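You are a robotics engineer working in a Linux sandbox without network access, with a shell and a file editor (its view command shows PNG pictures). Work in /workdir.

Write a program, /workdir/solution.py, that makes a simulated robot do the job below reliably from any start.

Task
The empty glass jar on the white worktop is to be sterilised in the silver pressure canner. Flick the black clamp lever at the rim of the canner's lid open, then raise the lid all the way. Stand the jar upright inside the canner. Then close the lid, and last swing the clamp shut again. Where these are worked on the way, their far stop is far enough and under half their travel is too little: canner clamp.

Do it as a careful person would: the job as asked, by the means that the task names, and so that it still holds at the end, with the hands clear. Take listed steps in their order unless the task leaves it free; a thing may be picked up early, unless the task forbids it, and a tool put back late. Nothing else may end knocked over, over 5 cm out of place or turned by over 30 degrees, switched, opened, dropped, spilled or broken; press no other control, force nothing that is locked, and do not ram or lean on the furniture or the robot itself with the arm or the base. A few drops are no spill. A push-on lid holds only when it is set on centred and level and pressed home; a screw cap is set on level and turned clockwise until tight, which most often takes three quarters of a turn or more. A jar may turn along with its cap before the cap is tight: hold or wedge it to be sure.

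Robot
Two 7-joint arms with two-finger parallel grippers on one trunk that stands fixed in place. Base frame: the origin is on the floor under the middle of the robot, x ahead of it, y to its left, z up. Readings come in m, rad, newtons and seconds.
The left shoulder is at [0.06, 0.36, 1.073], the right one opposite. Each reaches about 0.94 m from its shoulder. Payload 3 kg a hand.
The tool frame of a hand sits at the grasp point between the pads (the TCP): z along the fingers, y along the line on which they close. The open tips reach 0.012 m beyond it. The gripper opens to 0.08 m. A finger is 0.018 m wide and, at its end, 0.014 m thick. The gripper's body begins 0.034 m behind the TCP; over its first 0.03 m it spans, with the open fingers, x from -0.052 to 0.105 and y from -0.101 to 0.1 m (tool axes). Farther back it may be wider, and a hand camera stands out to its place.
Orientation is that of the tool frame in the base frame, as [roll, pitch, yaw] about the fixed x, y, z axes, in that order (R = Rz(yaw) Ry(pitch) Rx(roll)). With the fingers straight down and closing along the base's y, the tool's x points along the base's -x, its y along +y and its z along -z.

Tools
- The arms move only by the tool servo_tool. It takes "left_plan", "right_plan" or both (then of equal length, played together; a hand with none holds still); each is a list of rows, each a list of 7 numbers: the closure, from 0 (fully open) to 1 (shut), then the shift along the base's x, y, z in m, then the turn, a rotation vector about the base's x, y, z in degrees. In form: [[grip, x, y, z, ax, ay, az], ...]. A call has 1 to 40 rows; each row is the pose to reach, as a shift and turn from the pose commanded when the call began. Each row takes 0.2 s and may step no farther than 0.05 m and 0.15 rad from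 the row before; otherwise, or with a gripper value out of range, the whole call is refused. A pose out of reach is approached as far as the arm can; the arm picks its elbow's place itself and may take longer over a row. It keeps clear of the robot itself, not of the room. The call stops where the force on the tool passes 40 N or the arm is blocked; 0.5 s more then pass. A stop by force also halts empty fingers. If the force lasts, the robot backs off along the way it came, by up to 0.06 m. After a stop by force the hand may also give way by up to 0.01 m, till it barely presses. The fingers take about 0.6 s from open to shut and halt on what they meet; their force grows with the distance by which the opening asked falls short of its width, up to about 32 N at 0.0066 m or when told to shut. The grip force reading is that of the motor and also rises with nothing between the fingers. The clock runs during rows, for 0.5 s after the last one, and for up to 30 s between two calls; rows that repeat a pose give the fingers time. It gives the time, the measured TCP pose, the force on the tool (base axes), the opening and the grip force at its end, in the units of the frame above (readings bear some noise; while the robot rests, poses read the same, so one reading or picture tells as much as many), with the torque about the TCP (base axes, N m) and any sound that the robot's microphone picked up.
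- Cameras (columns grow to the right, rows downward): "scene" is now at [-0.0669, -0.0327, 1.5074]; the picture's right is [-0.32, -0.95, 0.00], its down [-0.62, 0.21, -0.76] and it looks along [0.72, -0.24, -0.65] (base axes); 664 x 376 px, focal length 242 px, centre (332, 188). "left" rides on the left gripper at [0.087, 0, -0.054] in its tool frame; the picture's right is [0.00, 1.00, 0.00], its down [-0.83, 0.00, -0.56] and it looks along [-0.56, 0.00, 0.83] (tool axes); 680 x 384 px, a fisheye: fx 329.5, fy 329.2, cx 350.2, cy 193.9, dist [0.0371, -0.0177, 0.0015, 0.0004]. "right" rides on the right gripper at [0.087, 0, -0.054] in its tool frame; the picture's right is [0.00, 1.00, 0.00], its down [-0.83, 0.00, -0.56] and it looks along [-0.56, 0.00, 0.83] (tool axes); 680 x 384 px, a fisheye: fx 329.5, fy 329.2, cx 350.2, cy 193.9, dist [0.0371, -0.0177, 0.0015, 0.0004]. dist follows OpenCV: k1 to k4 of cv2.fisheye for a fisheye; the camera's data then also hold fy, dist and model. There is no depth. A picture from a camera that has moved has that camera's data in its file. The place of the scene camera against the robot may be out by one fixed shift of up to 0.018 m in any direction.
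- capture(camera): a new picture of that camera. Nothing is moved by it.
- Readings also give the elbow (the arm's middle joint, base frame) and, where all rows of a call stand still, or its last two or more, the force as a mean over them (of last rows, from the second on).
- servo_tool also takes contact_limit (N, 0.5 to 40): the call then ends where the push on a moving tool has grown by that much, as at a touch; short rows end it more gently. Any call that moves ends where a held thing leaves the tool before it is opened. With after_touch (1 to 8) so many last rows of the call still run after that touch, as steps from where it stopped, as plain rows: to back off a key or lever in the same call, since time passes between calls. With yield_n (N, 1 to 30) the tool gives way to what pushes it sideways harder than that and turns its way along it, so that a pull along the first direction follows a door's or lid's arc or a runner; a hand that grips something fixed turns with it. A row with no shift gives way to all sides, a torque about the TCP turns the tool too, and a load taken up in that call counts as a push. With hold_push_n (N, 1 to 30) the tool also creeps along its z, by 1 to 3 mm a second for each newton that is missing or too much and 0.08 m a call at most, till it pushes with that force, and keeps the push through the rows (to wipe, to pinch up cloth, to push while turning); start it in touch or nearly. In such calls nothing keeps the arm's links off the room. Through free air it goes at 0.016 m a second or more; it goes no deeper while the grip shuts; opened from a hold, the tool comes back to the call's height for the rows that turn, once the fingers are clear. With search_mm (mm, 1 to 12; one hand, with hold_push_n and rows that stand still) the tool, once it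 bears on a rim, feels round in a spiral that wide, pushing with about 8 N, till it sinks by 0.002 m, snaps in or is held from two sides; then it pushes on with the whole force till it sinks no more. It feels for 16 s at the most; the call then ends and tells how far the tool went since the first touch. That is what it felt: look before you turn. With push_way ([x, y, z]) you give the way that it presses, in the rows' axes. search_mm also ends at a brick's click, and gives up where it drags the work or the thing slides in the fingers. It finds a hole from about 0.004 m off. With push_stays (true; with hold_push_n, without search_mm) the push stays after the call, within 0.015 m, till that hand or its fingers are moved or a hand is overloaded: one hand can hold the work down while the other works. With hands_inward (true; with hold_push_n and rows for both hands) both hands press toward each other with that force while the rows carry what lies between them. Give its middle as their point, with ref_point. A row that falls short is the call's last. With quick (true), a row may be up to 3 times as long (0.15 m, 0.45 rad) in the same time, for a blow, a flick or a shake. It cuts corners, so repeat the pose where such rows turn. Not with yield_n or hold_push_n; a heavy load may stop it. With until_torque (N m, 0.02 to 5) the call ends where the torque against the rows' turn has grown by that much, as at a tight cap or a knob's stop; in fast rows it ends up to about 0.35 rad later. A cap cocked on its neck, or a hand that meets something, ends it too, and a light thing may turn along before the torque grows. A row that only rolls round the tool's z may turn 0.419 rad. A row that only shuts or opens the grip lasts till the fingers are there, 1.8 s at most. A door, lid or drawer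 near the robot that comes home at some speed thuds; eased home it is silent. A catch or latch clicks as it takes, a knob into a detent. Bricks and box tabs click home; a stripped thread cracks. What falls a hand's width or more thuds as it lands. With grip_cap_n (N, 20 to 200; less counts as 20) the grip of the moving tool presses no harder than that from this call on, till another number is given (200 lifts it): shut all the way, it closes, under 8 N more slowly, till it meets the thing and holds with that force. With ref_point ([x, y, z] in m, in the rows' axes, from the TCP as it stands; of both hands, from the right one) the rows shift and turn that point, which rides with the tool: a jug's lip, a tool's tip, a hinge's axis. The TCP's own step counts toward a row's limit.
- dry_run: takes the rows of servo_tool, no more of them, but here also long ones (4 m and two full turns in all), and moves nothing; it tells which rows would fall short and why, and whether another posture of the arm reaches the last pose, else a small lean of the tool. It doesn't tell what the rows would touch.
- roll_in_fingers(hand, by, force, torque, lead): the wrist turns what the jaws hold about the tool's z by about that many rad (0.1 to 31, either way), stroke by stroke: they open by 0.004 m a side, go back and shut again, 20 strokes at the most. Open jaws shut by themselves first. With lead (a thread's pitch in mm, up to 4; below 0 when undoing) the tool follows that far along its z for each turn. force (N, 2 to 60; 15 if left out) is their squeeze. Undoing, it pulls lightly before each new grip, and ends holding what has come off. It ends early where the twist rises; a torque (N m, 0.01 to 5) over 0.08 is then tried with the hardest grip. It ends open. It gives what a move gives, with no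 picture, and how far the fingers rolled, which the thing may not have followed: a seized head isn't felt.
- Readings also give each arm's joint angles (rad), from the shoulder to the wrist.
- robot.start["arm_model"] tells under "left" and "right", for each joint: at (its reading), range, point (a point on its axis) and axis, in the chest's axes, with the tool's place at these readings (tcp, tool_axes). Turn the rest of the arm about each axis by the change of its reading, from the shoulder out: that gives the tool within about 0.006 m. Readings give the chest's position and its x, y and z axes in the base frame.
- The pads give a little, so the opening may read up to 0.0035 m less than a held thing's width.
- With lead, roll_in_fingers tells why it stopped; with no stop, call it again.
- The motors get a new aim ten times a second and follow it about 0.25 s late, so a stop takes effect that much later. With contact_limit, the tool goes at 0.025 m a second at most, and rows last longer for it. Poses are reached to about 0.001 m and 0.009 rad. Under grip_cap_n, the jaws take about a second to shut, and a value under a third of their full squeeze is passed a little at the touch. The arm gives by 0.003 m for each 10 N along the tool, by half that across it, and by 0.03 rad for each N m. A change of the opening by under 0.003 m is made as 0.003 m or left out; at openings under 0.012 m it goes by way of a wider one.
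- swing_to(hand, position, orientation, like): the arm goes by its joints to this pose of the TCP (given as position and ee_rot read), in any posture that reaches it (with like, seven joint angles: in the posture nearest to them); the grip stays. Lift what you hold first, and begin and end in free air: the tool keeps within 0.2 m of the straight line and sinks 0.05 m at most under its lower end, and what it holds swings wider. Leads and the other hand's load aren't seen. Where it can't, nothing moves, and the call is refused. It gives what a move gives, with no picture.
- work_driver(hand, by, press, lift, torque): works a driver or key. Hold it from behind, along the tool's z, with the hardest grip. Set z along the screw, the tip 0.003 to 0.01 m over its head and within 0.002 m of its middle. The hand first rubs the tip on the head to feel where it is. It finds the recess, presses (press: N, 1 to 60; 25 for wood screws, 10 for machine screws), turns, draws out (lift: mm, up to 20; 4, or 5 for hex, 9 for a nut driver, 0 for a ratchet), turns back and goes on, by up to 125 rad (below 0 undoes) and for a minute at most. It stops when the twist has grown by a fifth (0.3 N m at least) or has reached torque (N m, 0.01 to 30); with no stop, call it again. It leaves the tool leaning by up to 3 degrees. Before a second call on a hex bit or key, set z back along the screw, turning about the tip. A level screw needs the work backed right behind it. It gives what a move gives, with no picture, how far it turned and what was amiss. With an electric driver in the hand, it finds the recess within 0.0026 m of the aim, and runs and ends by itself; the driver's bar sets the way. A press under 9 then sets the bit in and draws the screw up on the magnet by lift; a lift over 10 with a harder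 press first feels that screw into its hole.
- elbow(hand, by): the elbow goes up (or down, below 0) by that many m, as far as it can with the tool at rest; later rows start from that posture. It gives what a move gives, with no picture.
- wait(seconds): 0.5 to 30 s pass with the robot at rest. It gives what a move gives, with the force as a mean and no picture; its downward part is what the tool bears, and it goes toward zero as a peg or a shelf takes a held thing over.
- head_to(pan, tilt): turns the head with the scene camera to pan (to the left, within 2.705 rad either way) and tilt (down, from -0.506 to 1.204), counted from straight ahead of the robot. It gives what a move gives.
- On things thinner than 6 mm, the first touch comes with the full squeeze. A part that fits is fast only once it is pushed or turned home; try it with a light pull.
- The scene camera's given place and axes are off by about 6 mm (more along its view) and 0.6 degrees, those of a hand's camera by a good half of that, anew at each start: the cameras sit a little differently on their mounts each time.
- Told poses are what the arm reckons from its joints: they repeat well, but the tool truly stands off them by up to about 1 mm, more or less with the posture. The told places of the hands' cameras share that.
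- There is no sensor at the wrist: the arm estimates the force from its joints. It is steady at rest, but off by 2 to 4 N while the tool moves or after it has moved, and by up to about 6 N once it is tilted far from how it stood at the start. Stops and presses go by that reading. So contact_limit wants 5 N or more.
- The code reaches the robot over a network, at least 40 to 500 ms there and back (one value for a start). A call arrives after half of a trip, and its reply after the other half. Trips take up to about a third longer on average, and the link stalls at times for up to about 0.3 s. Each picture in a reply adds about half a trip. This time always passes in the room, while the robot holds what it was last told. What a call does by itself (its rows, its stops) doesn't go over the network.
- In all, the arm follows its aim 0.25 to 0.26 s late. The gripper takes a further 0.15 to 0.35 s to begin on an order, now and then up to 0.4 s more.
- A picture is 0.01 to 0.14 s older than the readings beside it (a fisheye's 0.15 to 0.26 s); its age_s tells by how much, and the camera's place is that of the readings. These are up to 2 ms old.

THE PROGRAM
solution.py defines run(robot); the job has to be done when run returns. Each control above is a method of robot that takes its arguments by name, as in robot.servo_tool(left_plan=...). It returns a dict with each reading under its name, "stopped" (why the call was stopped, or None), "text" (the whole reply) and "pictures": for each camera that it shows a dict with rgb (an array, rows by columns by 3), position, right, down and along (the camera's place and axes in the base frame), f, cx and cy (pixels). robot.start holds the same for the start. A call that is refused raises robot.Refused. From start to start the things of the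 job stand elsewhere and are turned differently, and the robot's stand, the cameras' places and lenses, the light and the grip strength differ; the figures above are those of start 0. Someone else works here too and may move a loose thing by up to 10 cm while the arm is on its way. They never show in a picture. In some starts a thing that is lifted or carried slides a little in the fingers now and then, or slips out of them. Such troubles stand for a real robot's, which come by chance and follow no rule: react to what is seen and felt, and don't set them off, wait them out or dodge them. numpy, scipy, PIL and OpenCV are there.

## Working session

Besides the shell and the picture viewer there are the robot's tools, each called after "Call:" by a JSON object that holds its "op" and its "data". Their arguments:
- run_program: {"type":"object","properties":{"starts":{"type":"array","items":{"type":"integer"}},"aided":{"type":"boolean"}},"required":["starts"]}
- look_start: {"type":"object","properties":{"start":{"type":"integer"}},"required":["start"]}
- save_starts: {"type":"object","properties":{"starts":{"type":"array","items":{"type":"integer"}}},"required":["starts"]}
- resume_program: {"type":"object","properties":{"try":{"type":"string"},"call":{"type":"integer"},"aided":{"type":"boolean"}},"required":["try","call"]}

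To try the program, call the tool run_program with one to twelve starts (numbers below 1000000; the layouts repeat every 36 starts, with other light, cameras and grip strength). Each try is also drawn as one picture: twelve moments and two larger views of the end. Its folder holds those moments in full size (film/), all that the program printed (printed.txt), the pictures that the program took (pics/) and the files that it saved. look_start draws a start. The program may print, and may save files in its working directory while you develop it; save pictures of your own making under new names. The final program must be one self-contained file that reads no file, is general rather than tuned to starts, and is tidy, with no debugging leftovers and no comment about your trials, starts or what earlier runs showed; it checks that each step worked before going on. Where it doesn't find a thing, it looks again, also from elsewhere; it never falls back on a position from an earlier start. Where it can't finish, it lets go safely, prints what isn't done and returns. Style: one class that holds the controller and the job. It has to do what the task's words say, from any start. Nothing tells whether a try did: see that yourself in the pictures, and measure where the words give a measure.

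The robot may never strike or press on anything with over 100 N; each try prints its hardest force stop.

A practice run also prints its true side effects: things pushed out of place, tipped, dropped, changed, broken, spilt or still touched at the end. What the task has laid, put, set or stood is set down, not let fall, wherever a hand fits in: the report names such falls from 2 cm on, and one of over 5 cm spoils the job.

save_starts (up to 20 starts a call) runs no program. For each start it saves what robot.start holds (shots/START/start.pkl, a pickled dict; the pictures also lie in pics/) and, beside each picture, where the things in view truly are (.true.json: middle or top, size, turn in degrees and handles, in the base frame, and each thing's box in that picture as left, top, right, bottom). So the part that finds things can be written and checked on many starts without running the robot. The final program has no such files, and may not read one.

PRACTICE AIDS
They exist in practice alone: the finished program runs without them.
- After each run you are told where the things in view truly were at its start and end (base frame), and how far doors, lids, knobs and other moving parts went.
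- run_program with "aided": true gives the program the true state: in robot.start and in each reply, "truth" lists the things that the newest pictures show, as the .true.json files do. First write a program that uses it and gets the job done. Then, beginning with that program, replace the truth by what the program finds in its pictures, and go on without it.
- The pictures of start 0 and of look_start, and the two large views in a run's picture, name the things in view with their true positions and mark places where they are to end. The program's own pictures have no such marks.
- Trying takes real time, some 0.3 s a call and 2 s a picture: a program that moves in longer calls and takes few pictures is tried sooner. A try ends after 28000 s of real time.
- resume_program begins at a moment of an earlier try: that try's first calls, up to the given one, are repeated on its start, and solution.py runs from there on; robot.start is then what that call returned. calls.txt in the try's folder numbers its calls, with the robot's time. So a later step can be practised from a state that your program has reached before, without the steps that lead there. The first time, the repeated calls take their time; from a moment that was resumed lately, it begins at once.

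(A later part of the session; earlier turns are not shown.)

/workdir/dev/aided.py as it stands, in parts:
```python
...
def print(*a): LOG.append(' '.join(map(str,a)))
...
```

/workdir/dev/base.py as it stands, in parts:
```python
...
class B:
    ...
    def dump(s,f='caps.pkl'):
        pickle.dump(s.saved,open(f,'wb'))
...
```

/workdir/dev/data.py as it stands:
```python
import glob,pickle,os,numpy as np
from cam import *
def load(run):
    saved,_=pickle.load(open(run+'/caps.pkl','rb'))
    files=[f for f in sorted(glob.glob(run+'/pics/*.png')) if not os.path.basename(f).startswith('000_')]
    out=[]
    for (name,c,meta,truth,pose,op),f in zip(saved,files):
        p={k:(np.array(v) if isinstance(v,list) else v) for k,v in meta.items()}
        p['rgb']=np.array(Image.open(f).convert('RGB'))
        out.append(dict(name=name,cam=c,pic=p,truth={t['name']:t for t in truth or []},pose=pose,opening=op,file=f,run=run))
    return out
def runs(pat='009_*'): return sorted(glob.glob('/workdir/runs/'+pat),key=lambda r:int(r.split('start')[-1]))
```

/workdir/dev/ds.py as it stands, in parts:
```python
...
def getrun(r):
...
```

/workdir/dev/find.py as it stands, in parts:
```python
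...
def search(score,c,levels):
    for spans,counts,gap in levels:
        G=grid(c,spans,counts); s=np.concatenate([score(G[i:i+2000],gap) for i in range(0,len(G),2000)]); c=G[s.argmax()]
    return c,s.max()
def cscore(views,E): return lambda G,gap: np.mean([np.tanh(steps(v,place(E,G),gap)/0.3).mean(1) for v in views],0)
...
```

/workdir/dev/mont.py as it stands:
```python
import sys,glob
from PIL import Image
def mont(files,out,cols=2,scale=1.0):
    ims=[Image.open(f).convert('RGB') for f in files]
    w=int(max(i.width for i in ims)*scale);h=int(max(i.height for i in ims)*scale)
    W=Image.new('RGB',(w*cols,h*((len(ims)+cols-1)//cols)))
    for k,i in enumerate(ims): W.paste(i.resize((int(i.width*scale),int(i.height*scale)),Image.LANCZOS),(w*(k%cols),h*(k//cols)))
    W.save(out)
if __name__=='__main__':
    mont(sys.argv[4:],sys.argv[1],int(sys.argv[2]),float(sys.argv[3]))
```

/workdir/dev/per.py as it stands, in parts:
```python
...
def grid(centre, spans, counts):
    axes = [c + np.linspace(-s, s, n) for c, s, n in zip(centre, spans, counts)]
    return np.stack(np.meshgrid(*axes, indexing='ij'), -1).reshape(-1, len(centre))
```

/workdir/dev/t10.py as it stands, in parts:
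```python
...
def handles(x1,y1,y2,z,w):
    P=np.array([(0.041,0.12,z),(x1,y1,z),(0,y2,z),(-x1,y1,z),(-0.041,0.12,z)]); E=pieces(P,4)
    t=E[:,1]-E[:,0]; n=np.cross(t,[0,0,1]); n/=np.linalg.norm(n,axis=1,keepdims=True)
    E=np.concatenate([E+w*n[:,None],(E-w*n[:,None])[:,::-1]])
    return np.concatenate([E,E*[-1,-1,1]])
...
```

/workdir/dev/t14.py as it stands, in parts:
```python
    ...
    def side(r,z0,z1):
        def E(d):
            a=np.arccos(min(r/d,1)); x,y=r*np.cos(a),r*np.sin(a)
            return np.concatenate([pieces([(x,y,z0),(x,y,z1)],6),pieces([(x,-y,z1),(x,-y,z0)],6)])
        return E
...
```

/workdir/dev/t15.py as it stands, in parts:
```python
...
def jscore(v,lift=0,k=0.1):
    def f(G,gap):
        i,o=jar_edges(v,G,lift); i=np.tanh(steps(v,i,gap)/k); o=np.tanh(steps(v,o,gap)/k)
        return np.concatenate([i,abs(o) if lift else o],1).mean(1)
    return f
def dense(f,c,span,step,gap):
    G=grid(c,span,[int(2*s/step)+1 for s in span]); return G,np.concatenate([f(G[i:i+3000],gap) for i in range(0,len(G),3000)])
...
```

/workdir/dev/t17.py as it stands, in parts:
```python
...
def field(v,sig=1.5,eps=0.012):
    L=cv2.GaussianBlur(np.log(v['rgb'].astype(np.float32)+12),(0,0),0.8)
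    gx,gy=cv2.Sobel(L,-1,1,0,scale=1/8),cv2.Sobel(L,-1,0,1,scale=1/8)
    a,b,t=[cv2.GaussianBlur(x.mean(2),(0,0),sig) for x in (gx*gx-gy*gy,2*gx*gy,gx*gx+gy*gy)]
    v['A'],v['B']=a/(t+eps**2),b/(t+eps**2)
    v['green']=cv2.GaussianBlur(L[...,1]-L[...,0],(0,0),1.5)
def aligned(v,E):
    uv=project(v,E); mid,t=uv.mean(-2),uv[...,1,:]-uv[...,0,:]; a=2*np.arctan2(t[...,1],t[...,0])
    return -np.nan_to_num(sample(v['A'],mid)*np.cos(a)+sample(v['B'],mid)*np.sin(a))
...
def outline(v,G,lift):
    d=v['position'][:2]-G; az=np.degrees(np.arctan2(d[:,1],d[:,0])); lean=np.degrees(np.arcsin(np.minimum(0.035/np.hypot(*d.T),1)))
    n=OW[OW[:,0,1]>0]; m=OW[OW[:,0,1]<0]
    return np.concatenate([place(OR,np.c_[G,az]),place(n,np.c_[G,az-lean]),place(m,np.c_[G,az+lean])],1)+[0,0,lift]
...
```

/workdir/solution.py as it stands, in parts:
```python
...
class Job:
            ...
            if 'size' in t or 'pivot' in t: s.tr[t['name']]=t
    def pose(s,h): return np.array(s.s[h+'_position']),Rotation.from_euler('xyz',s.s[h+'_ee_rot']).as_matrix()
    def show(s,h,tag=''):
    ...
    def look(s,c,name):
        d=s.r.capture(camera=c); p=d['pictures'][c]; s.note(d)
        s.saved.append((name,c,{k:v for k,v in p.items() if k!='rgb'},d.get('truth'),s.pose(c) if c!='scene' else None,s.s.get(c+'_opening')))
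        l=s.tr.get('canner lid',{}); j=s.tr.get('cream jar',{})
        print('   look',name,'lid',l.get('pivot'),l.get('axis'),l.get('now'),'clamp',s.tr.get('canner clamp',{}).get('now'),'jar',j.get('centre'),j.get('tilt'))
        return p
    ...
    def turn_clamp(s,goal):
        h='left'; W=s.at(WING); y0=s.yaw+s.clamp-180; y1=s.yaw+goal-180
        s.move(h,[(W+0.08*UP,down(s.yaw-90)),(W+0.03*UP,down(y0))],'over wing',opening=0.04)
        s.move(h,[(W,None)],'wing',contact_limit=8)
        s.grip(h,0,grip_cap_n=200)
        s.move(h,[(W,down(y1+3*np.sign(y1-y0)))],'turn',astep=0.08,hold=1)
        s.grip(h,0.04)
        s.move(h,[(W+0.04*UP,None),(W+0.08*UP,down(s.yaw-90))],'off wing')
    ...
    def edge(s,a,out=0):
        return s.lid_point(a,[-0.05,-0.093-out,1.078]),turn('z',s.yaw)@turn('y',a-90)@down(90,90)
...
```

```bash
cd /workdir/dev && python - <<'E'
import data,json,numpy as np
from mont import mont
d=data.load('/workdir/runs/009_start1')
print([(x['name'],x['cam']) for x in d])
fs=[x['file'] for x in d if x['name'] in('shut','unclamped','open','jar_wide','jar_near','jar_lifted','over_pot','placed','open_jar','knob30')]
mont(fs,'/tmp/m.png',3,0.75)
for s in range(36):
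    T={}
    for c in ('scene','left','right'):
        d=json.load(open(f'../shots/{s}/pics/000_{c}.true.json')); d=d if isinstance(d,list) else d.get('things',d)
        for t in d: T.setdefault(t['name'],t)
    C=np.array(T['canner lid']['centre'][:2]); J=np.array(T['cream jar']['centre'][:2])
    L=np.array([0.06,0.36]);R=L*[1,-1]
    print(s,C,J,'CL %.2f CR %.2f JL %.2f JR %.2f'%(np.linalg.norm(C-L),np.linalg.norm(C-R),np.linalg.norm(J-L),np.linalg.norm(J-R)),np.round(J-C,2))
E
```

```text
[('survey', 'left'), ('survey', 'right'), ('shut', 'left'), ('unclamped', 'left'), ('open', 'left'), ('jar_wide', 'left'), ('jar_near', 'left'), ('jar_gripped', 'left'), ('jar_lifted', 'left'), ('over_pot', 'left'), ('in_pot', 'left'), ('placed', 'left'), ('open_jar', 'left'), ('knob30', 'left'), ('closed', 'left'), ('end', 'left')]
0 [0.6  0.04] [ 0.519 -0.175] CL 0.63 CR 0.67 JL 0.70 JR 0.49 [-0.08 -0.22]
1 [0.55  0.257] [ 0.464 -0.218] CL 0.50 CR 0.79 JL 0.71 JR 0.43 [-0.09 -0.48]
2 [0.6   0.058] [ 0.618 -0.178] CL 0.62 CR 0.68 JL 0.78 JR 0.59 [ 0.02 -0.24]
3 [0.555 0.1  ] [ 0.477 -0.153] CL 0.56 CR 0.68 JL 0.66 JR 0.47 [-0.08 -0.25]
4 [0.499 0.15 ] [ 0.563 -0.179] CL 0.49 CR 0.67 JL 0.74 JR 0.53 [ 0.06 -0.33]
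5 [0.6   0.055] [ 0.547 -0.215] CL 0.62 CR 0.68 JL 0.75 JR 0.51 [-0.05 -0.27]
6 [0.65 0.  ] [ 0.592 -0.216] CL 0.69 CR 0.69 JL 0.78 JR 0.55 [-0.06 -0.22]
7 [0.6   0.066] [ 0.683 -0.217] CL 0.61 CR 0.69 JL 0.85 JR 0.64 [ 0.08 -0.28]
8 [ 0.6   -0.026] [ 0.58  -0.277] CL 0.66 CR 0.63 JL 0.82 JR 0.53 [-0.02 -0.25]
9 [0.6   0.262] [ 0.495 -0.128] CL 0.55 CR 0.82 JL 0.65 JR 0.49 [-0.1  -0.39]
10 [0.681 0.1  ] [ 0.594 -0.157] CL 0.67 CR 0.77 JL 0.74 JR 0.57 [-0.09 -0.26]
11 [0.6   0.299] [ 0.562 -0.075] CL 0.54 CR 0.85 JL 0.66 JR 0.58 [-0.04 -0.37]
12 [0.65  0.111] [ 0.58  -0.113] CL 0.64 CR 0.75 JL 0.70 JR 0.58 [-0.07 -0.22]
13 [0.651 0.05 ] [ 0.694 -0.203] CL 0.67 CR 0.72 JL 0.85 JR 0.65 [ 0.04 -0.25]
14 [0.6   0.232] [ 0.64  -0.051] CL 0.55 CR 0.80 JL 0.71 JR 0.66 [ 0.04 -0.28]
15 [0.55  0.049] [ 0.504 -0.178] CL 0.58 CR 0.64 JL 0.70 JR 0.48 [-0.05 -0.23]
16 [0.635 0.1  ] [ 0.606 -0.161] CL 0.63 CR 0.74 JL 0.75 JR 0.58 [-0.03 -0.26]
17 [0.6   0.196] [ 0.692 -0.071] CL 0.56 CR 0.78 JL 0.76 JR 0.69 [ 0.09 -0.27]
18 [0.6   0.056] [ 0.597 -0.178] CL 0.62 CR 0.68 JL 0.76 JR 0.57 [-0.   -0.23]
19 [0.55  0.271] [ 0.554 -0.17 ] CL 0.50 CR 0.80 JL 0.72 JR 0.53 [ 0.   -0.44]
20 [0.55  0.326] [ 0.5   -0.117] CL 0.49 CR 0.84 JL 0.65 JR 0.50 [-0.05 -0.44]
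21 [ 0.55  -0.013] [ 0.516 -0.237] CL 0.62 CR 0.60 JL 0.75 JR 0.47 [-0.03 -0.22]
22 [ 0.55  -0.053] [ 0.526 -0.266] CL 0.64 CR 0.58 JL 0.78 JR 0.48 [-0.02 -0.21]
23 [0.6   0.048] [ 0.585 -0.162] CL 0.62 CR 0.68 JL 0.74 JR 0.56 [-0.02 -0.21]
24 [0.6   0.134] [ 0.526 -0.126] CL 0.59 CR 0.73 JL 0.67 JR 0.52 [-0.07 -0.26]
25 [0.65  0.214] [ 0.757 -0.155] CL 0.61 CR 0.82 JL 0.87 JR 0.73 [ 0.11 -0.37]
26 [0.6   0.282] [ 0.6   -0.158] CL 0.55 CR 0.84 JL 0.75 JR 0.58 [ 0.   -0.44]
27 [0.6  0.11] [ 0.616 -0.156] CL 0.60 CR 0.72 JL 0.76 JR 0.59 [ 0.02 -0.27]
28 [0.6   0.229] [ 0.696 -0.023] CL 0.56 CR 0.80 JL 0.74 JR 0.72 [ 0.1  -0.25]
29 [0.55  0.204] [ 0.479 -0.147] CL 0.51 CR 0.75 JL 0.66 JR 0.47 [-0.07 -0.35]
30 [0.55  0.087] [ 0.42  -0.126] CL 0.56 CR 0.66 JL 0.60 JR 0.43 [-0.13 -0.21]
31 [0.65  0.121] [ 0.6   -0.194] CL 0.64 CR 0.76 JL 0.77 JR 0.56 [-0.05 -0.32]
32 [0.55  0.273] [ 0.658 -0.131] CL 0.50 CR 0.80 JL 0.77 JR 0.64 [ 0.11 -0.4 ]
33 [0.55  0.039] [ 0.621 -0.191] CL 0.59 CR 0.63 JL 0.79 JR 0.59 [ 0.07 -0.23]
34 [0.65  0.097] [ 0.568 -0.128] CL 0.65 CR 0.75 JL 0.70 JR 0.56 [-0.08 -0.22]
35 [0.6   0.094] [ 0.691 -0.174] CL 0.60 CR 0.71 JL 0.83 JR 0.66 [ 0.09 -0.27]
```

View /tmp/m.png

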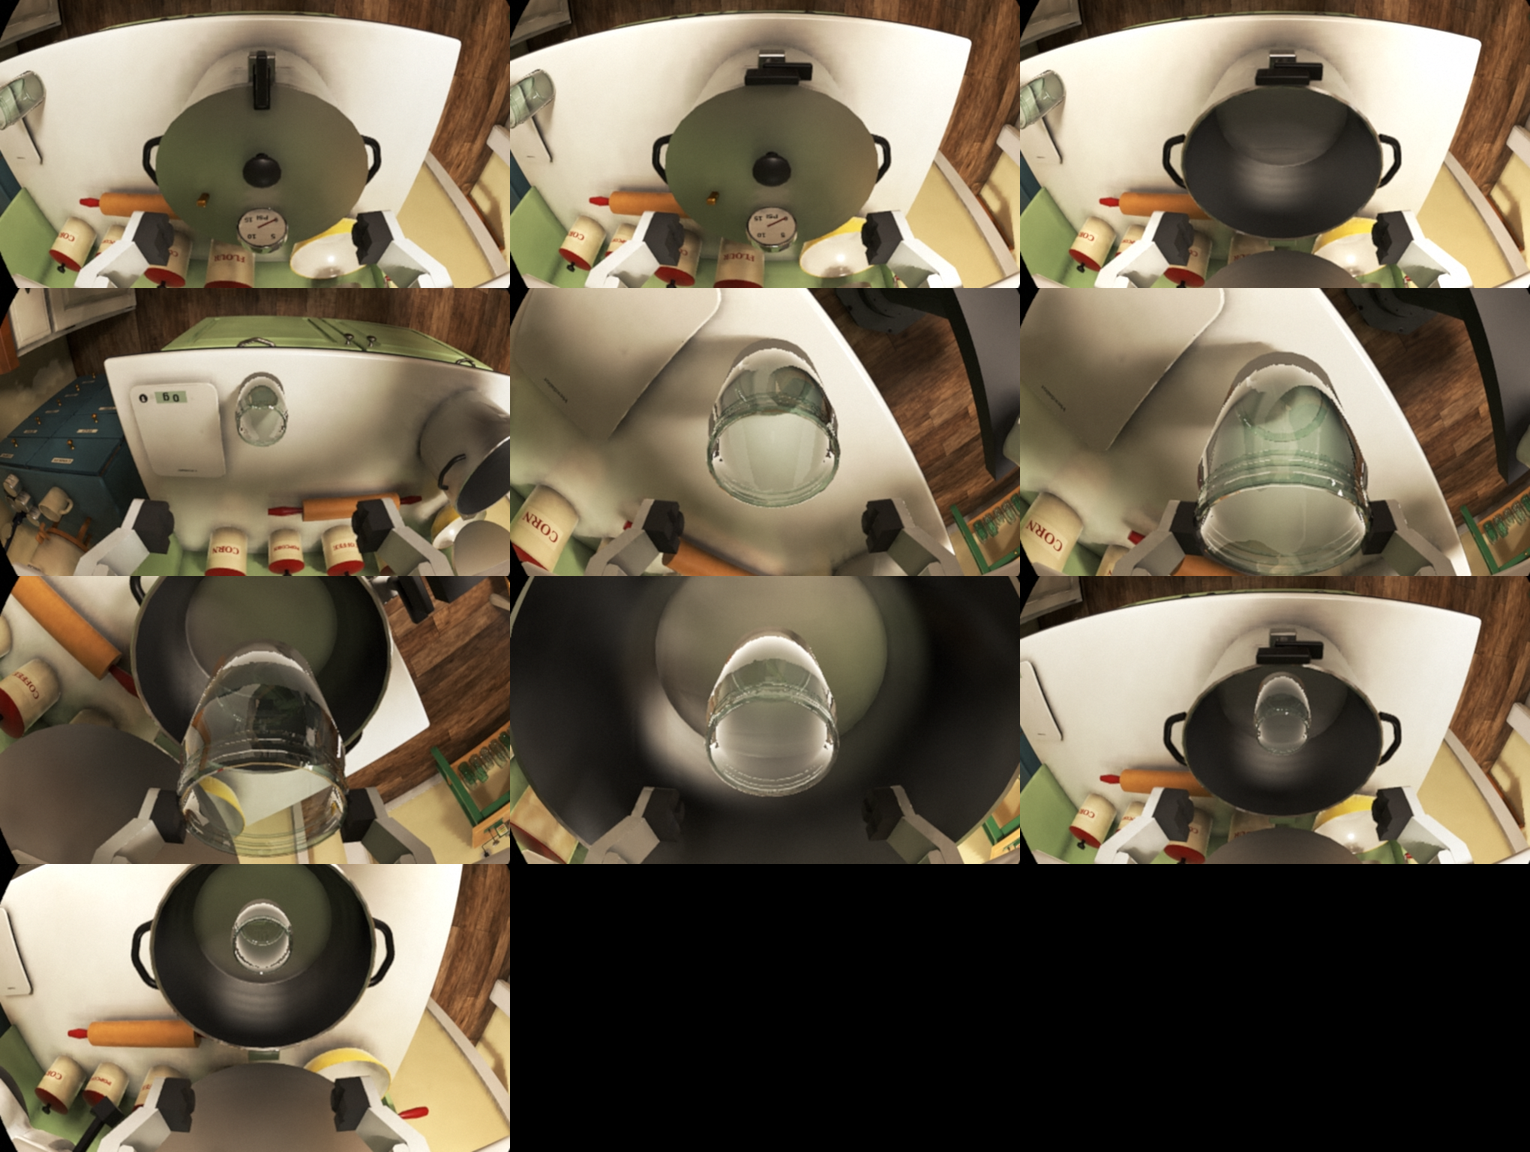

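```bash
cd /workdir/dev && cat > t21.py <<'E'
from t17 import *
np.set_printoptions(precision=1,suppress=True,linewidth=220)
for r in data.runs():
    for x in getrun(r):
        v=x['v']
        if x['name']=='over_pot' and x['pose'][0][2]>1.19 and np.linalg.norm(x['pose'][0][:2]-x['C'][:2])<0.02:
            o=[]
            for E in (OPEN,RIM):
                c,s=search(cscore([v],E),np.r_[x['C'][:2]+[0.02,-0.03],x['yaw']],[((0.12,0.12,0),(49,49,1),4),((0.008,0.008,0),(9,9,1),2.5),((0.002,0.002,0),(7,7,1),1.5)])
                G,sc=dense(lambda G,gap:cscore([v],E)(np.c_[G,0*G[:,0]],gap),x['C'][:2],(0.12,0.12),0.003,2.5)
                o+=[(c[:2]-x['C'][:2])*1000,f'{s:.2f} false {sc[np.linalg.norm(G-x["C"][:2],axis=1)>0.02].max():.2f}']
            print(r[-7:],x['cam'],'rim',*o)
        if x['name'] in('open','open_jar') and x['lid']>60:
            field(v); G=grid(x['C'][:2],(0.07,0.07),(71,71)); G=G[np.linalg.norm(G-x['C'][:2],axis=1)<0.072]
            s=(jscore(v,0.006)(G,2)+aligned(v,outline(v,G,0.006)).mean(1))/2
            print(r[-7:],x['name'],f'{s.max():.2f}',(G[s.argmax()]-x['C'][:2])*1000,x['jar'] and x['jar']['centre'])
E
python t21.py; grep -h "lid100\|lid0 \|set " ../runs/009*/log.txt | cut -c1-140,200-260
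```

```text
_start1 open 0.31 [ 42. -10.] [0.464, -0.218, 0.959]
_start1 left rim [0. 0.] 0.45 false 0.14 [ 0.  -0.7] 0.59 false 0.19
_start1 open_jar 0.70 [-2. -2.] [0.549, 0.257, 0.965]
_start4 open 0.30 [-24.  10.] [0.563, -0.179, 0.959]
_start4 right rim [0.  2.3] 0.40 false 0.14 [-0.7  0.7] 0.64 false 0.22
_start4 open_jar 0.74 [-2.  0.] [0.499, 0.149, 0.965]
_start7 open 0.26 [-66.  -2.] [0.683, -0.217, 0.959]
_start7 right rim [-1.3  1.3] 0.40 false 0.16 [-2.   0.7] 0.61 false 0.26
_start7 open_jar 0.68 [0. 2.] [0.599, 0.066, 0.965]
start10 open 0.29 [-48.  42.] [0.594, -0.157, 0.959]
start10 open_jar 0.31 [ 58. -20.] [0.597, -0.168, 0.937]
start22 open 0.27 [ 38. -30.] [0.526, -0.266, 0.959]
start22 right rim [0.7 2.3] 0.40 false 0.16 [0.7 2. ] 0.65 false 0.20
start22 open_jar 0.72 [2. 0.] [0.55, -0.052, 0.965]
start25 open 0.31 [ 44. -20.] [0.757, -0.155, 0.959]
start28 open 0.32 [-20.  18.] [0.696, -0.023, 0.959]
start30 open 0.29 [-40.  40.] [0.42, -0.126, 0.959]
start30 right rim [0.7 1.3] 0.38 false 0.15 [0. 2.] 0.60 false 0.23
start30 open_jar 0.69 [2. 2.] [0.552, 0.086, 0.965]
start32 open 0.31 [ 36. -16.] [0.658, -0.131, 0.959]
start32 left rim [-2.   0.3] 0.43 false 0.16 [-2.  -0.3] 0.63 false 0.17
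start32 open_jar 0.75 [-4.  0.] [0.549, 0.273, 0.965]
!!lid100   65.1 r [0.6785, 0.1612, 1.2503] err [-32.8  -2.8   4.1] 10.4 F [-0.9, -2.2, 1.1] T [-0.02, -0.3, -0.16] op 0.0192 0.4 q [2.86, -1ach, approached as far as the arm can: row 1 (row 1: joint 1 
!!set      103.8 l [0.5498, 0.2571, 1.0258] err [ 0.8  0.1 25.8] 0.1 F [0.4, -0.6, -2.2] T [0.0, 0.18, -0.01] op 0.065 30.1 q [0.07, -0.09,  the force on the tool changed by as much as was asked; the c
lid0       154.1 l [0.4978, 0.257, 1.1025] err [-0.7  0.   0.6] 0.3 F [0.7, -0.4, 0.3] T [0.11, 0.22, -0.11] op 0.0 22.1 q [0.25, -0.32, -0.
!!lid100   68.1 r [0.8111, 0.0057, 1.2505] err [-31.2  -1.3   4.3] 10.2 F [-2.7, 1.1, 0.7] T [0.1, -0.12, -0.24] op 0.0193 0.0 q [2.86, -1.3h, approached as far as the arm can: row 1 (row 1: joint 1 at
!!set      101.4 l [0.6235, -0.0687, 1.0677] err [ -56.5 -168.7   67.7] 0.0 F [2.3, -1.5, -3.0] T [0.18, 0.15, 0.07] op 0.0654 36.3 q [0.44,hand): the force on the tool changed by as much as was asked;
lid0       152.0 l [0.6866, 0.2123, 1.1031] err [ 0.1 -0.8  1.2] 0.1 F [1.7, -2.3, 0.4] T [0.23, 0.19, 0.15] op 0.0 23.6 q [0.24, 0.28, -0.0
!!lid100   57.2 r [0.606, 0.2051, 1.2029] err [-155.3   -1.9  -43.3] 54.5 F [-5.8, 0.6, -2.4] T [-0.08, 0.18, -0.61] op 0.0194 0.8 q [2.86, each, approached as far as the arm can: row 1 (row 1: joint 1
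!!lid100   69.1 r [0.7093, -0.1465, 1.2466] err [-2.  -0.5  0.4] 0.5 F [-4.0, -0.5, 3.3] T [-0.21, -0.29, -0.7] op 0.0193 0.3 q [2.15, -0.99nd): the force on the tool changed by as much as was asked; t
!!set      110.8 r [0.5495, -0.0518, 1.0221] err [ 0.5  0.2 22.1] 0.2 F [-0.2, -2.2, -1.1] T [0.2, 0.21, -0.04] op 0.0677 31.5 q [0.59, 0.14d): the force on the tool changed by as much as was asked; th
!!lid0     172.2 l [0.4971, -0.0535, 1.1059] err [-1.4 -1.5  4. ] 0.4 F [-2.6, -1.1, 0.8] T [-0.27, 0.04, -0.06] op 0.0333 31.8 q [0.45, 0.1d): the force on the tool changed by as much as was asked; th
!!lid100   64.6 r [0.7287, 0.12, 1.2435] err [-83.6  -2.4  -2.7] 27.5 F [1.0, 2.3, -1.2] T [-0.11, 0.0, 0.62] op 0.0194 0.8 q [2.86, -1.29, approached as far as the arm can: row 1 (row 1: joint 1 at it
!!lid100   62.1 r [0.7111, 0.1344, 1.2502] err [-51.2  -3.    4. ] 16.9 F [-1.7, 0.7, -2.4] T [0.38, 0.16, 0.18] op 0.0192 0.1 q [2.85, -1.2h, approached as far as the arm can: row 1 (row 1: joint 1 at
lid100     66.1 r [0.7095, -0.0048, 1.2468] err [-1.8  1.2  0.6] 0.3 F [-4.8, 1.6, -2.1] T [0.15, -0.42, -0.08] op 0.0199 2.4 q [2.46, -1.21
!!set      105.1 r [0.5502, 0.0871, 1.0219] err [ 0.2  0.3 21.9] 0.2 F [0.4, 0.7, -2.8] T [0.15, -0.1, 0.12] op 0.0671 28.9 q [0.75, 0.39, -): the force on the tool changed by as much as was asked; the
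!!lid0     160.9 l [0.4982, 0.0844, 1.1049] err [-1.3 -1.8  3. ] 0.3 F [-1.8, -3.0, 0.9] T [0.04, 0.06, 0.07] op 0.0335 29.0 q [0.16, -0.12,): the force on the tool changed by as much as was asked; the
!!lid100   68.2 r [0.6522, 0.1781, 1.2477] err [-60.1  -3.3   1.5] 19.6 F [0.9, 4.1, -0.1] T [-0.15, 0.08, 0.04] op 0.019 0.1 q [2.85, -1.18approached as far as the arm can: row 1 (row 1: joint 1 at it
set        106.6 r [0.4914, 0.0024, 1.0002] err [-0.3  0.2  0.2] 0.1 F [-0.4, 2.8, 2.6] T [-0.46, 0.1, 0.0] op 0.0 22.4 q [0.74, 0.12, -0.04
!!set      145.1 l [0.5494, 0.273, 1.0281] err [ 0.4  0.2 28.1] 0.2 F [1.1, 0.1, -1.0] T [0.19, 0.02, 0.03] op 0.0649 28.7 q [-0.12, -0.1, 0he force on the tool changed by as much as was asked; the com
lid0       195.2 l [0.4982, 0.2718, 1.1017] err [-0.3 -0.4 -0.2] 0.2 F [0.3, -0.9, 0.8] T [0.18, -0.04, 0.06] op 0.0 23.1 q [0.14, -0.33, 0.
lid100     65.1 r [0.6601, 0.0583, 1.247] err [-1.2  0.9  0.8] 0.4 F [1.3, -1.5, -0.1] T [-0.01, -0.29, 0.62] op 0.0196 1.2 q [2.52, -1.24, 
!!set      103.4 r [0.4993, 0.1495, 1.0232] err [ 0.3  0.7 23.2] 0.2 F [1.4, -2.0, -2.1] T [-0.04, 0.27, 0.01] op 0.0682 41.0 q [1.03, 0.43,d): the force on the tool changed by as much as was asked; th
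!!lid0     159.2 l [0.4483, 0.1481, 1.1065] err [-0.2 -0.1  4.6] 0.1 F [-4.7, -0.1, 2.6] T [0.09, -0.16, 0.19] op 0.0333 40.8 q [0.21, -0.36): the force on the tool changed by as much as was asked; the
lid100     68.9 r [0.7607, -0.0248, 1.247] err [-1.6  0.8  0.8] 0.3 F [-8.0, -0.4, -0.4] T [0.48, -0.08, -0.41] op 0.0199 1.6 q [2.57, -1.2,
!!set      113.2 r [0.5996, 0.0656, 1.0215] err [ 0.6  0.1 21.5] 0.2 F [-1.7, -0.8, -2.7] T [0.22, -0.16, -0.11] op 0.0652 42.7 q [0.76, 0.4hand): the force on the tool changed by as much as was asked;
!!lid0     175.4 l [0.5477, 0.0636, 1.1068] err [-0.8 -0.9  4.9] 0.3 F [-2.6, -2.1, 1.7] T [0.09, 0.04, -0.05] op 0.0333 45.7 q [0.17, 0.04,d): the force on the tool changed by as much as was asked; th
```

```bash
cd /workdir && cat > dev/final.py <<'E'
"""Opens the pressure canner, stands the glass jar in it and shuts it again.

Things are found by fitting their outlines to the pictures of the hand cameras.
The left hand works the clamp and moves the lid by its knob over the lowest part
of its arc. Higher up the knob faces the wall, so there the right hand leads the
lid by its edge. After every step the canner is inspected, and what is seen
decides which step comes next.

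Lengths are in metres and angles in degrees; a pose is (place, rotation matrix).
"""

from collections import Counter

import cv2
import numpy as np
from scipy.spatial.transform import Rotation


# Geometry

def turn(axis, degrees):
    return Rotation.from_euler(axis, degrees, degrees=True).as_matrix()


def down(yaw=0, pitch=0):
    """The tool with its fingers down, pitched forward and then yawed."""
    return turn("z", yaw) @ turn("y", 180 - pitch)


def bearing(way):
    return np.degrees(np.arctan2(way[..., 1], way[..., 0]))


def distance(one, other):
    """The level distance between two places."""
    return np.linalg.norm(np.asarray(one)[..., :2] - np.asarray(other)[..., :2], axis=-1)


def at_height(place, z):
    return np.array([place[0], place[1], z])


def between(start, end, step):
    """Poses on the straight way from start to end, each within one row of the last."""
    shift = end[0] - start[0]
    twist = Rotation.from_matrix(end[1] @ start[1].T).as_rotvec()
    count = 1 + int(max(np.linalg.norm(shift) / step, np.linalg.norm(twist) / 0.13))
    return [(start[0] + shift * part, Rotation.from_rotvec(twist * part).as_matrix() @ start[1])
            for part in np.linspace(0, 1, count + 1)[1:]]


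def grid(spans, counts):
    axes = [np.linspace(-span, span, count) for span, count in zip(spans, counts)]
    return np.stack(np.meshgrid(*axes, indexing="ij"), -1).reshape(-1, len(spans))


# Outlines: arrays of short edges, run anticlockwise round the darker side as seen from above

def line(corners, pieces=1):
    corners = np.array(corners, float)
    marks = np.linspace(0, len(corners) - 1, (len(corners) - 1) * pieces + 1)
    points = np.stack([np.interp(marks, np.arange(len(corners)), axis) for axis in corners.T], -1)
    return np.stack([points[:-1], points[1:]], 1)


def arc(radius, z, pieces, start=0, end=360):
    angles = np.radians(np.linspace(start, end, pieces + 1))
    return line([(radius * np.cos(a), radius * np.sin(a), z) for a in angles])


def rectangle(back, front, half_width, z):
    corners = [(front, -half_width), (front, half_width), (back, half_width), (back, -half_width)]
    return line([(x, y, z) for x, y in corners + corners[:1]], 6)


def band(edges, half_width):
    """The two borders of a level band along these edges."""
    across = np.cross(edges[:, 1] - edges[:, 0], [0, 0, 1])
    across *= half_width / np.linalg.norm(across, axis=1, keepdims=True)
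    return np.concatenate([edges + across[:, None], (edges - across[:, None])[:, ::-1]])


def mirrored(edges):
    return edges[:, ::-1] * [1, -1, 1]


def placed(edges, places, yaws):
    """A copy of the outline for each place and yaw."""
    angles = np.radians(yaws)[:, None, None]
    cos, sin = np.cos(angles), np.sin(angles)
    x, y, z = np.moveaxis(edges, -1, 0)
    return np.stack([cos * x - sin * y + places[:, 0, None, None],
                     sin * x + cos * y + places[:, 1, None, None],
                     z + np.zeros_like(angles)], -1)


# The robot
HANDS = ("left", "right")
SHOULDER = {"left": np.array([0.06, 0.36, 1.073]), "right": np.array([0.06, -0.36, 1.073])}
PARK = {"left": np.array([0.33, 0.44, 1.33]), "right": np.array([0.33, -0.42, 1.33])}
PARK_POSTURE = [0.47, -0.86, -0.34, 2.06, -0.26, 1.9, 0.16]
SIDE_POSE = (np.array([0.42, -0.32, 1.28]), down(90, 45))
SIDE_POSTURE = [-1.99, 1.18, 2.31, 2.26, -0.1, 1.39, -1.02]
HAND_LENGTH, WRIST_OFFSET, ARM_LENGTH = 0.207, 0.088, 0.703
WIDE = 0.08
FINGER = np.concatenate([
    line([(0.0086, 0.049, -0.0048), (0.0086, 0.049, 0.0072)], 10),
    line([(0.0086, 0.041, -0.0136), (0.0086, 0.048, -0.0068)], 8),
    line([(0.0086, 0.0541, 0.0072), (0.0086, 0.0541, -0.0048)], 6),
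    line([(0.0086, 0.057, -0.0091), (0.0086, 0.065, -0.021)], 6),
    line([(0.0086, 0.0498, 0.0084), (0.0086, 0.0533, 0.0084)], 4)])
FINGERS = np.concatenate([FINGER, mirrored(FINGER)])

# The canner, from its axis with x toward the hinge; heights count from the floor of the room
HINGE = np.array([0.125, 0, 1.075])
KNOB = np.array([-0.05, 0, 1.105])
LID_EDGE = np.array([-0.05, -0.093, 1.078])
CLAMP = np.array([-0.1305, 0, 1.107])
CLAMP_STOP, LID_STOP, LID_AJAR = 90, 100, 30
LID_THICKNESS, POT_FLOOR = 0.013, 0.006
HANDLE = band(line([(0.041, 0.12, 1.041), (0.028, 0.1405, 1.041), (0, 0.149, 1.041),
                    (-0.028, 0.1405, 1.041), (-0.041, 0.12, 1.041)], 4), 0.0052)
POT_RIM = arc(0.11, 1.07, 72)
OPEN_CANNER = np.concatenate([POT_RIM, HANDLE, mirrored(HANDLE)])
SHUT_CANNER = np.concatenate([arc(0.1173, 1.0795, 72), arc(0.0173, 1.1105, 24) + [KNOB[0], 0, 0],
                              HANDLE, mirrored(HANDLE)])
LID_SIDE = np.concatenate([arc(0.1173, z, 24, 200, 290) for z in (1.071, 1.0795)])
LEVER = np.concatenate([rectangle(-0.007, 0.031, 0.0068, z) for z in (1.084, 1.09)]
                       + [rectangle(-0.0185, 0.0185, 0.0035, z) for z in (1.09, 1.1115)])

# The jar on the worktop, with x toward the camera: edges of the glass and its bare silhouette
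JAR_INNER = np.concatenate([arc(0.0305, 1.018, 16, 125, -125), arc(0.03, 0.902, 6, 55, -55)])
JAR_OUTER = np.concatenate([arc(0.0375, 0.902, 10, -70, 70), arc(0.0348, 1.018, 14, 60, 300)])
JAR_WALL = np.concatenate([line([(0, 0.0345, 0.935), (0, 0.0345, 0.985)], 5),
                           line([(0, 0.03, 0.908), (0, 0.03, 0.928)], 2)])
JAR_ENDS = np.concatenate([arc(0.0325, 1.016, 28), arc(0.035, 0.902, 12, -80, 80)])
JAR_SIDE = line([(0, 0.0365, 0.915), (0, 0.0365, 0.995)], 7)

# Heights of the tool
NECK_Z, LIFT_Z, HOVER_Z, CARRY_Z, LOOK_Z = 1.012, 1.045, 1.06, 1.21, 1.25
# Above this height the wrist keeps in front of the hinge, clear of the wall cupboard
CUPBOARD_Z, CUPBOARD_X = 1.255, 0.11
CANNER_LOOKOUTS = [("left", (0.36, 0.25, 1.36)), ("right", (0.36, -0.2, 1.36)),
                   ("left", (0.4, 0.5, 1.36))]
JAR_LOOKOUTS = [("right", (-0.13, -0.3, LOOK_Z)), ("right", (-0.05, -0.48, LOOK_Z)),
                ("left", (-0.13, 0.3, LOOK_Z)), ("right", (-0.03, -0.24, LOOK_Z))]
ATTEMPTS = 6


# Vision

def prepare(picture, camera_shift=0):
    """A picture's camera data with the images that outlines are matched against."""
    view = dict(picture, position=np.add(picture["position"], camera_shift))
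    rgb = np.asarray(picture["rgb"], np.float32)
    view["grey"] = cv2.GaussianBlur(np.log(rgb.mean(2) + 12), (0, 0), 0.8)
    colour = cv2.GaussianBlur(np.log(rgb + 12), (0, 0), 0.8)
    dx, dy = cv2.Sobel(colour, -1, 1, 0, scale=1 / 8), cv2.Sobel(colour, -1, 0, 1, scale=1 / 8)
    cos, sin, strength = (cv2.GaussianBlur(part.mean(2), (0, 0), 1.5)
                          for part in (dx * dx - dy * dy, 2 * dx * dy, dx * dx + dy * dy))
    view["slope_cos"], view["slope_sin"] = cos / (strength + 1.44e-4), sin / (strength + 1.44e-4)
    return view


def project(view, edges):
    """Where the edges lie in the picture, and which way they run there."""
    rays = edges - view["position"]
    x, y, z = (rays @ np.asarray(view[axis]) for axis in ("right", "down", "along"))
    if "dist" in view:
        radius = np.hypot(x, y) + 1e-9
        angle = np.arctan2(radius, z)
        scale = angle * np.polyval([*view["dist"][::-1], 1], angle * angle) / radius
    else:
        scale = 1 / np.maximum(z, 1e-3)
    ends = np.stack([view["cx"] + view["f"] * scale * x,
                     view["cy"] + view.get("fy", view["f"]) * scale * y], -1)
    run = ends[..., 1, :] - ends[..., 0, :]
    return ends.mean(-2), np.arctan2(run[..., 1], run[..., 0])


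def sample(image, pixels):
    return cv2.remap(image, pixels.astype(np.float32) - 0.5, None, cv2.INTER_LINEAR,
                     borderValue=np.nan)


def contrast(view, edges, gap, scale):
    """For each edge, from -1 to 1: how much brighter the picture is outside it than inside."""
    pixels, angles = project(view, edges)
    across = gap * np.stack([-np.sin(angles), np.cos(angles)], -1)
    step = sample(view["grey"], pixels + across) - sample(view["grey"], pixels - across)
    return np.tanh(np.nan_to_num(step) / scale)


def alignment(view, edges):
    """For each edge, from -1 to 1: how well the picture's own edges run along it."""
    pixels, angles = project(view, edges)
    return -np.nan_to_num(sample(view["slope_cos"], pixels) * np.cos(2 * angles)
                          + sample(view["slope_sin"], pixels) * np.sin(2 * angles))


def search(score, seeds, levels):
    """Coarse-to-fine search for the best score; a level is (spans, counts, gap, kept)."""
    best = np.atleast_2d(seeds)
    for spans, counts, gap, kept in levels:
        guesses = (best[:, None] + grid(spans, counts)).reshape(-1, best.shape[1])
        batches = np.array_split(guesses, 1 + len(guesses) // 2000)
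        scores = np.concatenate([score(batch, gap) for batch in batches])
        best = guesses[np.argsort(-scores)[:kept]]
    return best[0], scores.max()


def fit_camera(view, pose):
    """How far a hand's camera sits from its told place, in tool axes, by the open fingers."""
    def score(shifts, gap):
        edges = pose[0] + (FINGERS - shifts[:, None, None]) @ pose[1].T
        return contrast(view, edges, gap, 0.8).mean(1)

    levels = [((0.01,) * 3, (21,) * 3, 2.5, 1), ((0.0015,) * 3, (7,) * 3, 1.5, 1),
              ((0.0005,) * 3, (7,) * 3, 1, 1)]
    return search(score, np.zeros(3), levels)[0]


def fit_outline(view, outline, seed, levels, scale=0.3):
    """The (x, y, yaw) at which a dark outline matches best, and its score."""
    def score(guesses, gap):
        return contrast(view, placed(outline, guesses, guesses[:, 2]), gap, scale).mean(1)

    return search(score, seed, levels)


def spot_canner(views):
    """The canner's rough (x, y, yaw) from afar, or None."""
    levels = [((0.26, 0.55, 0), (53, 111, 1), 3, 200), ((0, 0, 45), (1, 1, 13), 3, 20),
              ((0.006, 0.006, 4), (5, 5, 3), 2, 1)]
    fits = [fit_outline(view, outline[::2], (0.6, 0, 0), levels)
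            for view in views for outline in (SHUT_CANNER, OPEN_CANNER)]
    canner, score = max(fits, key=lambda fit: fit[1])
    return canner if score > 0.42 else None


def fit_canner(view, outline, rough):
    levels = [((0.12, 0.12, 0), (49, 49, 1), 4, 1), ((0.008, 0.008, 20), (9, 9, 21), 2.5, 1),
              ((0.002, 0.002, 2), (7, 7, 7), 1.5, 1), ((0.0006, 0.0006, 0.6), (5, 5, 5), 1.2, 1)]
    return fit_outline(view, outline, rough, levels)


def fit_jar(view, places, in_pot=False):
    """The likeliest of these places for the upright jar, refined, and its score."""
    def facing(ends, side, guesses):
        yaws = bearing(view["position"][:2] - guesses)
        graze = np.degrees(np.arcsin(0.035 / np.maximum(distance(view["position"], guesses), 0.035)))
        parts = [placed(ends, guesses, yaws), placed(side, guesses, yaws - graze),
                 placed(mirrored(side), guesses, yaws + graze)]
        return np.concatenate(parts, 1) + [0, 0, POT_FLOOR * in_pot]

    def glass(guesses, gap):
        edges = facing(np.concatenate([JAR_OUTER, JAR_INNER]), JAR_WALL, guesses)
        steps = contrast(view, edges, gap, 0.1)
        if in_pot:
            steps[:, :len(JAR_OUTER)] = abs(steps[:, :len(JAR_OUTER)])
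        return steps.mean(1)

    def whole(guesses, gap):
        silhouette = alignment(view, facing(JAR_ENDS, JAR_SIDE, guesses)).mean(1)
        return (glass(guesses, gap) + silhouette) / 2

    rough, score = search(whole, places, [((0, 0), (1, 1), 2, 20), ((0.001, 0.001), (3, 3), 2, 1)])
    return search(glass, rough, [((0.003, 0.003), (13, 13), 1.5, 1)])[0], score


class CannerJob:
    """The controller of both arms and the job. A step that fails raises RuntimeError."""

    def __init__(self, robot):
        self.robot = robot
        self.readings = robot.start
        self.aim = {hand: self.pose(hand) for hand in HANDS}
        self.closure = dict.fromkeys(HANDS, 0.0)
        self.sideways = False
        pictures = robot.start["pictures"]
        self.camera_shift = {hand: fit_camera(prepare(pictures[hand]), self.pose(hand))
                             for hand in HANDS}
        self.canner = spot_canner([prepare(pictures["scene"])]
                                  + [self.view(hand, pictures[hand]) for hand in HANDS])
        self.clamp_angle = 0
        self.lid_open = self.lid_at_stop = self.loaded = False

    # The job

    def run(self):
        steps = [("open the clamp", lambda: self.swing_clamp(CLAMP_STOP)),
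                 ("raise the lid", self.open_lid),
                 ("stand the jar in the canner", self.stand_jar),
                 ("close the lid", self.close_lid),
                 ("shut the clamp", lambda: self.swing_clamp(0))]
        attempts = Counter()
        done = 0
        try:
            while True:
                self.inspect()
                done = self.steps_done()
                if done == len(steps) or attempts[done] == ATTEMPTS:
                    break
                attempts[done] += 1
                name, step = steps[done]
                try:
                    step()
                except RuntimeError as trouble:
                    print(f"Could not {name} yet: {trouble}")
                    self.let_go()
        except RuntimeError as trouble:
            print(f"Cannot go on: {trouble}")
        self.let_go()
        left = [name for name, _ in steps[done:]]
        print("Not done: " + ", ".join(left) if left else "Done: the jar stands in the clamped canner")

    def steps_done(self):
        if self.loaded:
            return 3 if self.lid_open else 4 if self.clamp_angle > 5 else 5
        if self.lid_open:
            return 2 if self.lid_at_stop else 1
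        return 1 if self.clamp_angle > CLAMP_STOP - 10 else 0

    def let_go(self):
        """Frees both hands and parks them, as far as they can be moved."""
        for action in (self.withdraw, self.park):
            for hand in HANDS:
                try:
                    if not self.parked(hand):
                        action(hand)
                except RuntimeError as trouble:
                    print(f"Could not draw the {hand} hand back: {trouble}")

    # The canner

    def inspect(self):
        """Measures the canner, and seeks it anew if it isn't where it was."""
        lookouts = list(CANNER_LOOKOUTS)
        while self.canner is None or not self.measure_canner():
            if not lookouts:
                raise RuntimeError("the canner is not to be seen")
            self.canner = spot_canner([self.look(*lookouts.pop(0))])

    def measure_canner(self):
        """Reads the canner's place, lid, clamp and load from above; tells whether it was seen."""
        for _ in range(3):
            expected = self.canner
            view = self.look("left", self.on_canner((-0.105, 0, 1.22)), expected[2])
            shut, shut_score = fit_canner(view, SHUT_CANNER, expected)
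            opened, open_score = fit_canner(view, OPEN_CANNER, expected)
            if max(shut_score, open_score) < 0.45:
                return False
            self.lid_open = open_score > shut_score
            self.canner = opened if self.lid_open else shut
            if distance(self.canner, expected) < 0.015:
                break
        if self.lid_open:
            places = grid((0.072, 0.072), (73, 73))
            places = self.canner[:2] + places[distance(places, (0, 0)) < 0.073]
            self.loaded = fit_jar(view, places, in_pot=True)[1] > 0.5
        else:
            seed = (*self.on_canner(CLAMP)[:2], self.canner[2] + CLAMP_STOP / 2)
            lever, _ = fit_outline(view, LEVER, seed, [((0, 0, 65), (1, 1, 131), 2.5, 1)], 1.5)
            self.clamp_angle = lever[2] - self.canner[2]
            self.lid_at_stop = False
        return True

    def on_canner(self, point):
        return at_height(self.canner, 0) + np.asarray(point) @ turn("z", self.canner[2]).T

    def on_lid(self, point, angle):
        return self.on_canner(HINGE + (point - HINGE) @ turn("y", angle).T)

    # The clamp

    def swing_clamp(self, goal):
        """Takes the lever by its wing and turns it against its stop."""
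        wing = self.on_canner(CLAMP)
        square = self.canner[2] - 180
        way = np.sign(goal - self.clamp_angle)
        self.glide("left", [wing + (0, 0, 0.035)], square + self.clamp_angle, opening=0.04)
        self.reach_in("left", (wing, down(square + self.clamp_angle)), "the clamp")
        width = self.grip("left", 0)
        if not 0.004 < width < 0.018:
            raise RuntimeError("the fingers missed the clamp")
        self.move("left", [(wing, down(square + angle))
                           for angle in np.linspace(self.clamp_angle, goal + 3 * way, 21)[1:]])
        # A stiff lever pries the fingers apart and lags behind them.
        lag = np.degrees(np.arcsin(np.clip((self.opening("left") - width) / 0.018, 0, 0.25)))
        if lag > 3:
            self.move("left", [(wing, down(square + goal + (3 + lag) * way))])
        self.withdraw("left")

    # The lid

    def open_lid(self):
        self.turn_sideways()
        if self.lid_open:
            self.take_edge(self.sight_lid(LID_STOP - 10))
        else:
            self.take_knob(0)
            try:
                self.move("left", [self.knob_pose(angle) for angle in range(2, LID_AJAR + 1, 2)])
                self.face_edge(LID_AJAR)
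                self.take_edge(LID_AJAR)
                self.pinch_edge()
            except RuntimeError:
                self.lower_by_knob()
                raise
            self.withdraw("left")
            self.park("left")
        try:
            self.lead_by_edge(LID_STOP - 4)
        except RuntimeError:
            self.pass_to_knob()
            self.lower_by_knob()
            raise
        self.rest_on_stop()

    def close_lid(self):
        self.turn_sideways()
        self.take_edge(self.sight_lid(LID_STOP))
        try:
            self.pass_to_knob()
        except RuntimeError:
            self.withdraw("left")
            self.park("left")
            self.lead_by_edge(LID_STOP - 4)
            self.rest_on_stop()
            raise
        self.lower_by_knob()

    def knob_pose(self, angle):
        return self.on_lid(KNOB, angle), down(self.canner[2])

    def edge_pose(self, angle, back=0, skew=None):
        """The right hand's pose round the lid's edge, or that far back from it."""
        skew = self.edge_skew() * np.clip((angle - 40) / 55, 0, 1) if skew is None else skew
        turned = turn("z", self.canner[2]) @ turn("y", angle - 90) @ down(90 - skew, 90)
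        return self.on_lid(LID_EDGE, angle) - back * turned[:, 2], turned

    def edge_skew(self):
        """How far the fingers must point out of the lid's plane to reach it at its stop."""
        return next((skew for skew in range(0, 30, 5)
                     if self.in_reach("right", self.edge_pose(LID_STOP + 3, skew=skew))), 30)

    def held_angle(self, hand, point):
        """The lid's angle as told by the hand that holds it at this point."""
        angles = np.arange(0, LID_STOP + 0.5, 0.5)
        place = self.pose(hand)[0]
        return min(angles, key=lambda angle: np.linalg.norm(self.on_lid(point, angle) - place))

    def take_knob(self, angle):
        knob, turned = self.knob_pose(angle)
        self.move("left", [(knob + (-0.08, 0.08, 0.09), turned), (knob + (0, 0, 0.045), turned)],
                  opening=0.06)
        self.reach_in("left", (knob, turned), "the lid")
        if not 0.025 < self.grip("left", 0) < 0.04:
            raise RuntimeError("the fingers missed the lid's knob")

    def lower_by_knob(self):
        """Takes the right hand off the lid and eases the lid home."""
        self.withdraw("right")
        if self.opening("left") > 0.02:
            start = self.held_angle("left", KNOB)
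            self.move("left", [self.knob_pose(angle) for angle in np.arange(start, 3, -2)])
            self.move("left", [self.knob_pose(angle) for angle in np.arange(min(start, 3), -2, -0.5)],
                      touch=7)
        self.withdraw("left")

    def face_edge(self, angle):
        place, turned = self.edge_pose(angle, back=0.06)
        self.move("right", [(self.beside_lid(place), turned), (place, turned)],
                  opening=0.05, settle=2)

    def beside_lid(self, place):
        return np.array([min(place[0], self.canner[0] - 0.05), place[1] - 0.03, LOOK_Z])

    def lid_angle(self):
        """The open lid's angle, as the right hand sees it from the side."""
        view = self.capture("right")
        angles = np.arange(65, LID_STOP + 6, 0.5)
        scores = alignment(view, np.array([self.on_lid(LID_SIDE, angle) for angle in angles])).mean(1)
        if scores.max() < 0.3:
            raise RuntimeError("the lid is not seen standing open")
        return min(angles[scores.argmax()], LID_STOP)

    def sight_lid(self, expected):
        self.face_edge(expected)
        return self.lid_angle()

    def take_edge(self, angle):
        self.move("right", [self.edge_pose(angle, back=0.035)])
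        self.reach_in("right", self.edge_pose(angle), "the lid")

    def pinch_edge(self):
        if not 0.007 < self.grip("right", 0, force=20) < 0.02:
            raise RuntimeError("the fingers missed the lid's edge")

    def lead_by_edge(self, goal):
        """Leads the lid along its arc, loose between the fingers so as not to drag the canner."""
        skew = np.radians(self.edge_skew())
        self.grip("right", LID_THICKNESS / np.cos(skew) + 0.024 * np.tan(skew) + 0.006)
        start = self.held_angle("right", LID_EDGE)
        angles = np.linspace(start, goal, 2 + int(abs(goal - start) / 3))
        self.move("right", [self.edge_pose(angle) for angle in angles[1:]])

    def rest_on_stop(self):
        angles = np.arange(LID_STOP - 3.5, LID_STOP + 1.6, 0.5)
        self.move("right", [self.edge_pose(angle) for angle in angles], touch=5)
        self.grip("right", 0.05)
        self.move("right", [self.edge_pose(LID_STOP, back=0.06)], settle=2)
        self.lid_at_stop = self.lid_angle() > LID_STOP - 5
        self.withdraw("right")

    def pass_to_knob(self):
        self.lead_by_edge(LID_AJAR)
        self.pinch_edge()
        self.take_knob(LID_AJAR)

    # The jar

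    def stand_jar(self):
        jar = self.find_jar()
        by_distance = sorted(HANDS, key=lambda hand: distance(SHOULDER[hand], jar))
        for hand in by_distance:
            if self.reaches_down(hand, jar) and self.reaches_down(hand, self.canner):
                self.load_jar(hand, jar)
                return
        self.bring_jar_near(by_distance[0], jar)

    def find_jar(self):
        """Looks over the worktop beside the canner, and again from nearer where in doubt."""
        for hand, offset in JAR_LOOKOUTS:
            lookout = self.on_canner(offset)
            for needed in (0.55, 0.48):
                places = (self.canner[0] - 0.025, lookout[1]) + grid((0.225, 0.3), (151, 201))
                places = places[distance(places, self.canner) > 0.15]
                jar, score = fit_jar(self.look(hand, lookout), places)
                if score > needed:
                    return jar
                if score < 0.38:
                    break
                lookout = (np.clip(jar[0] - 0.1, 0.35, self.canner[0] - 0.03), jar[1], LOOK_Z)
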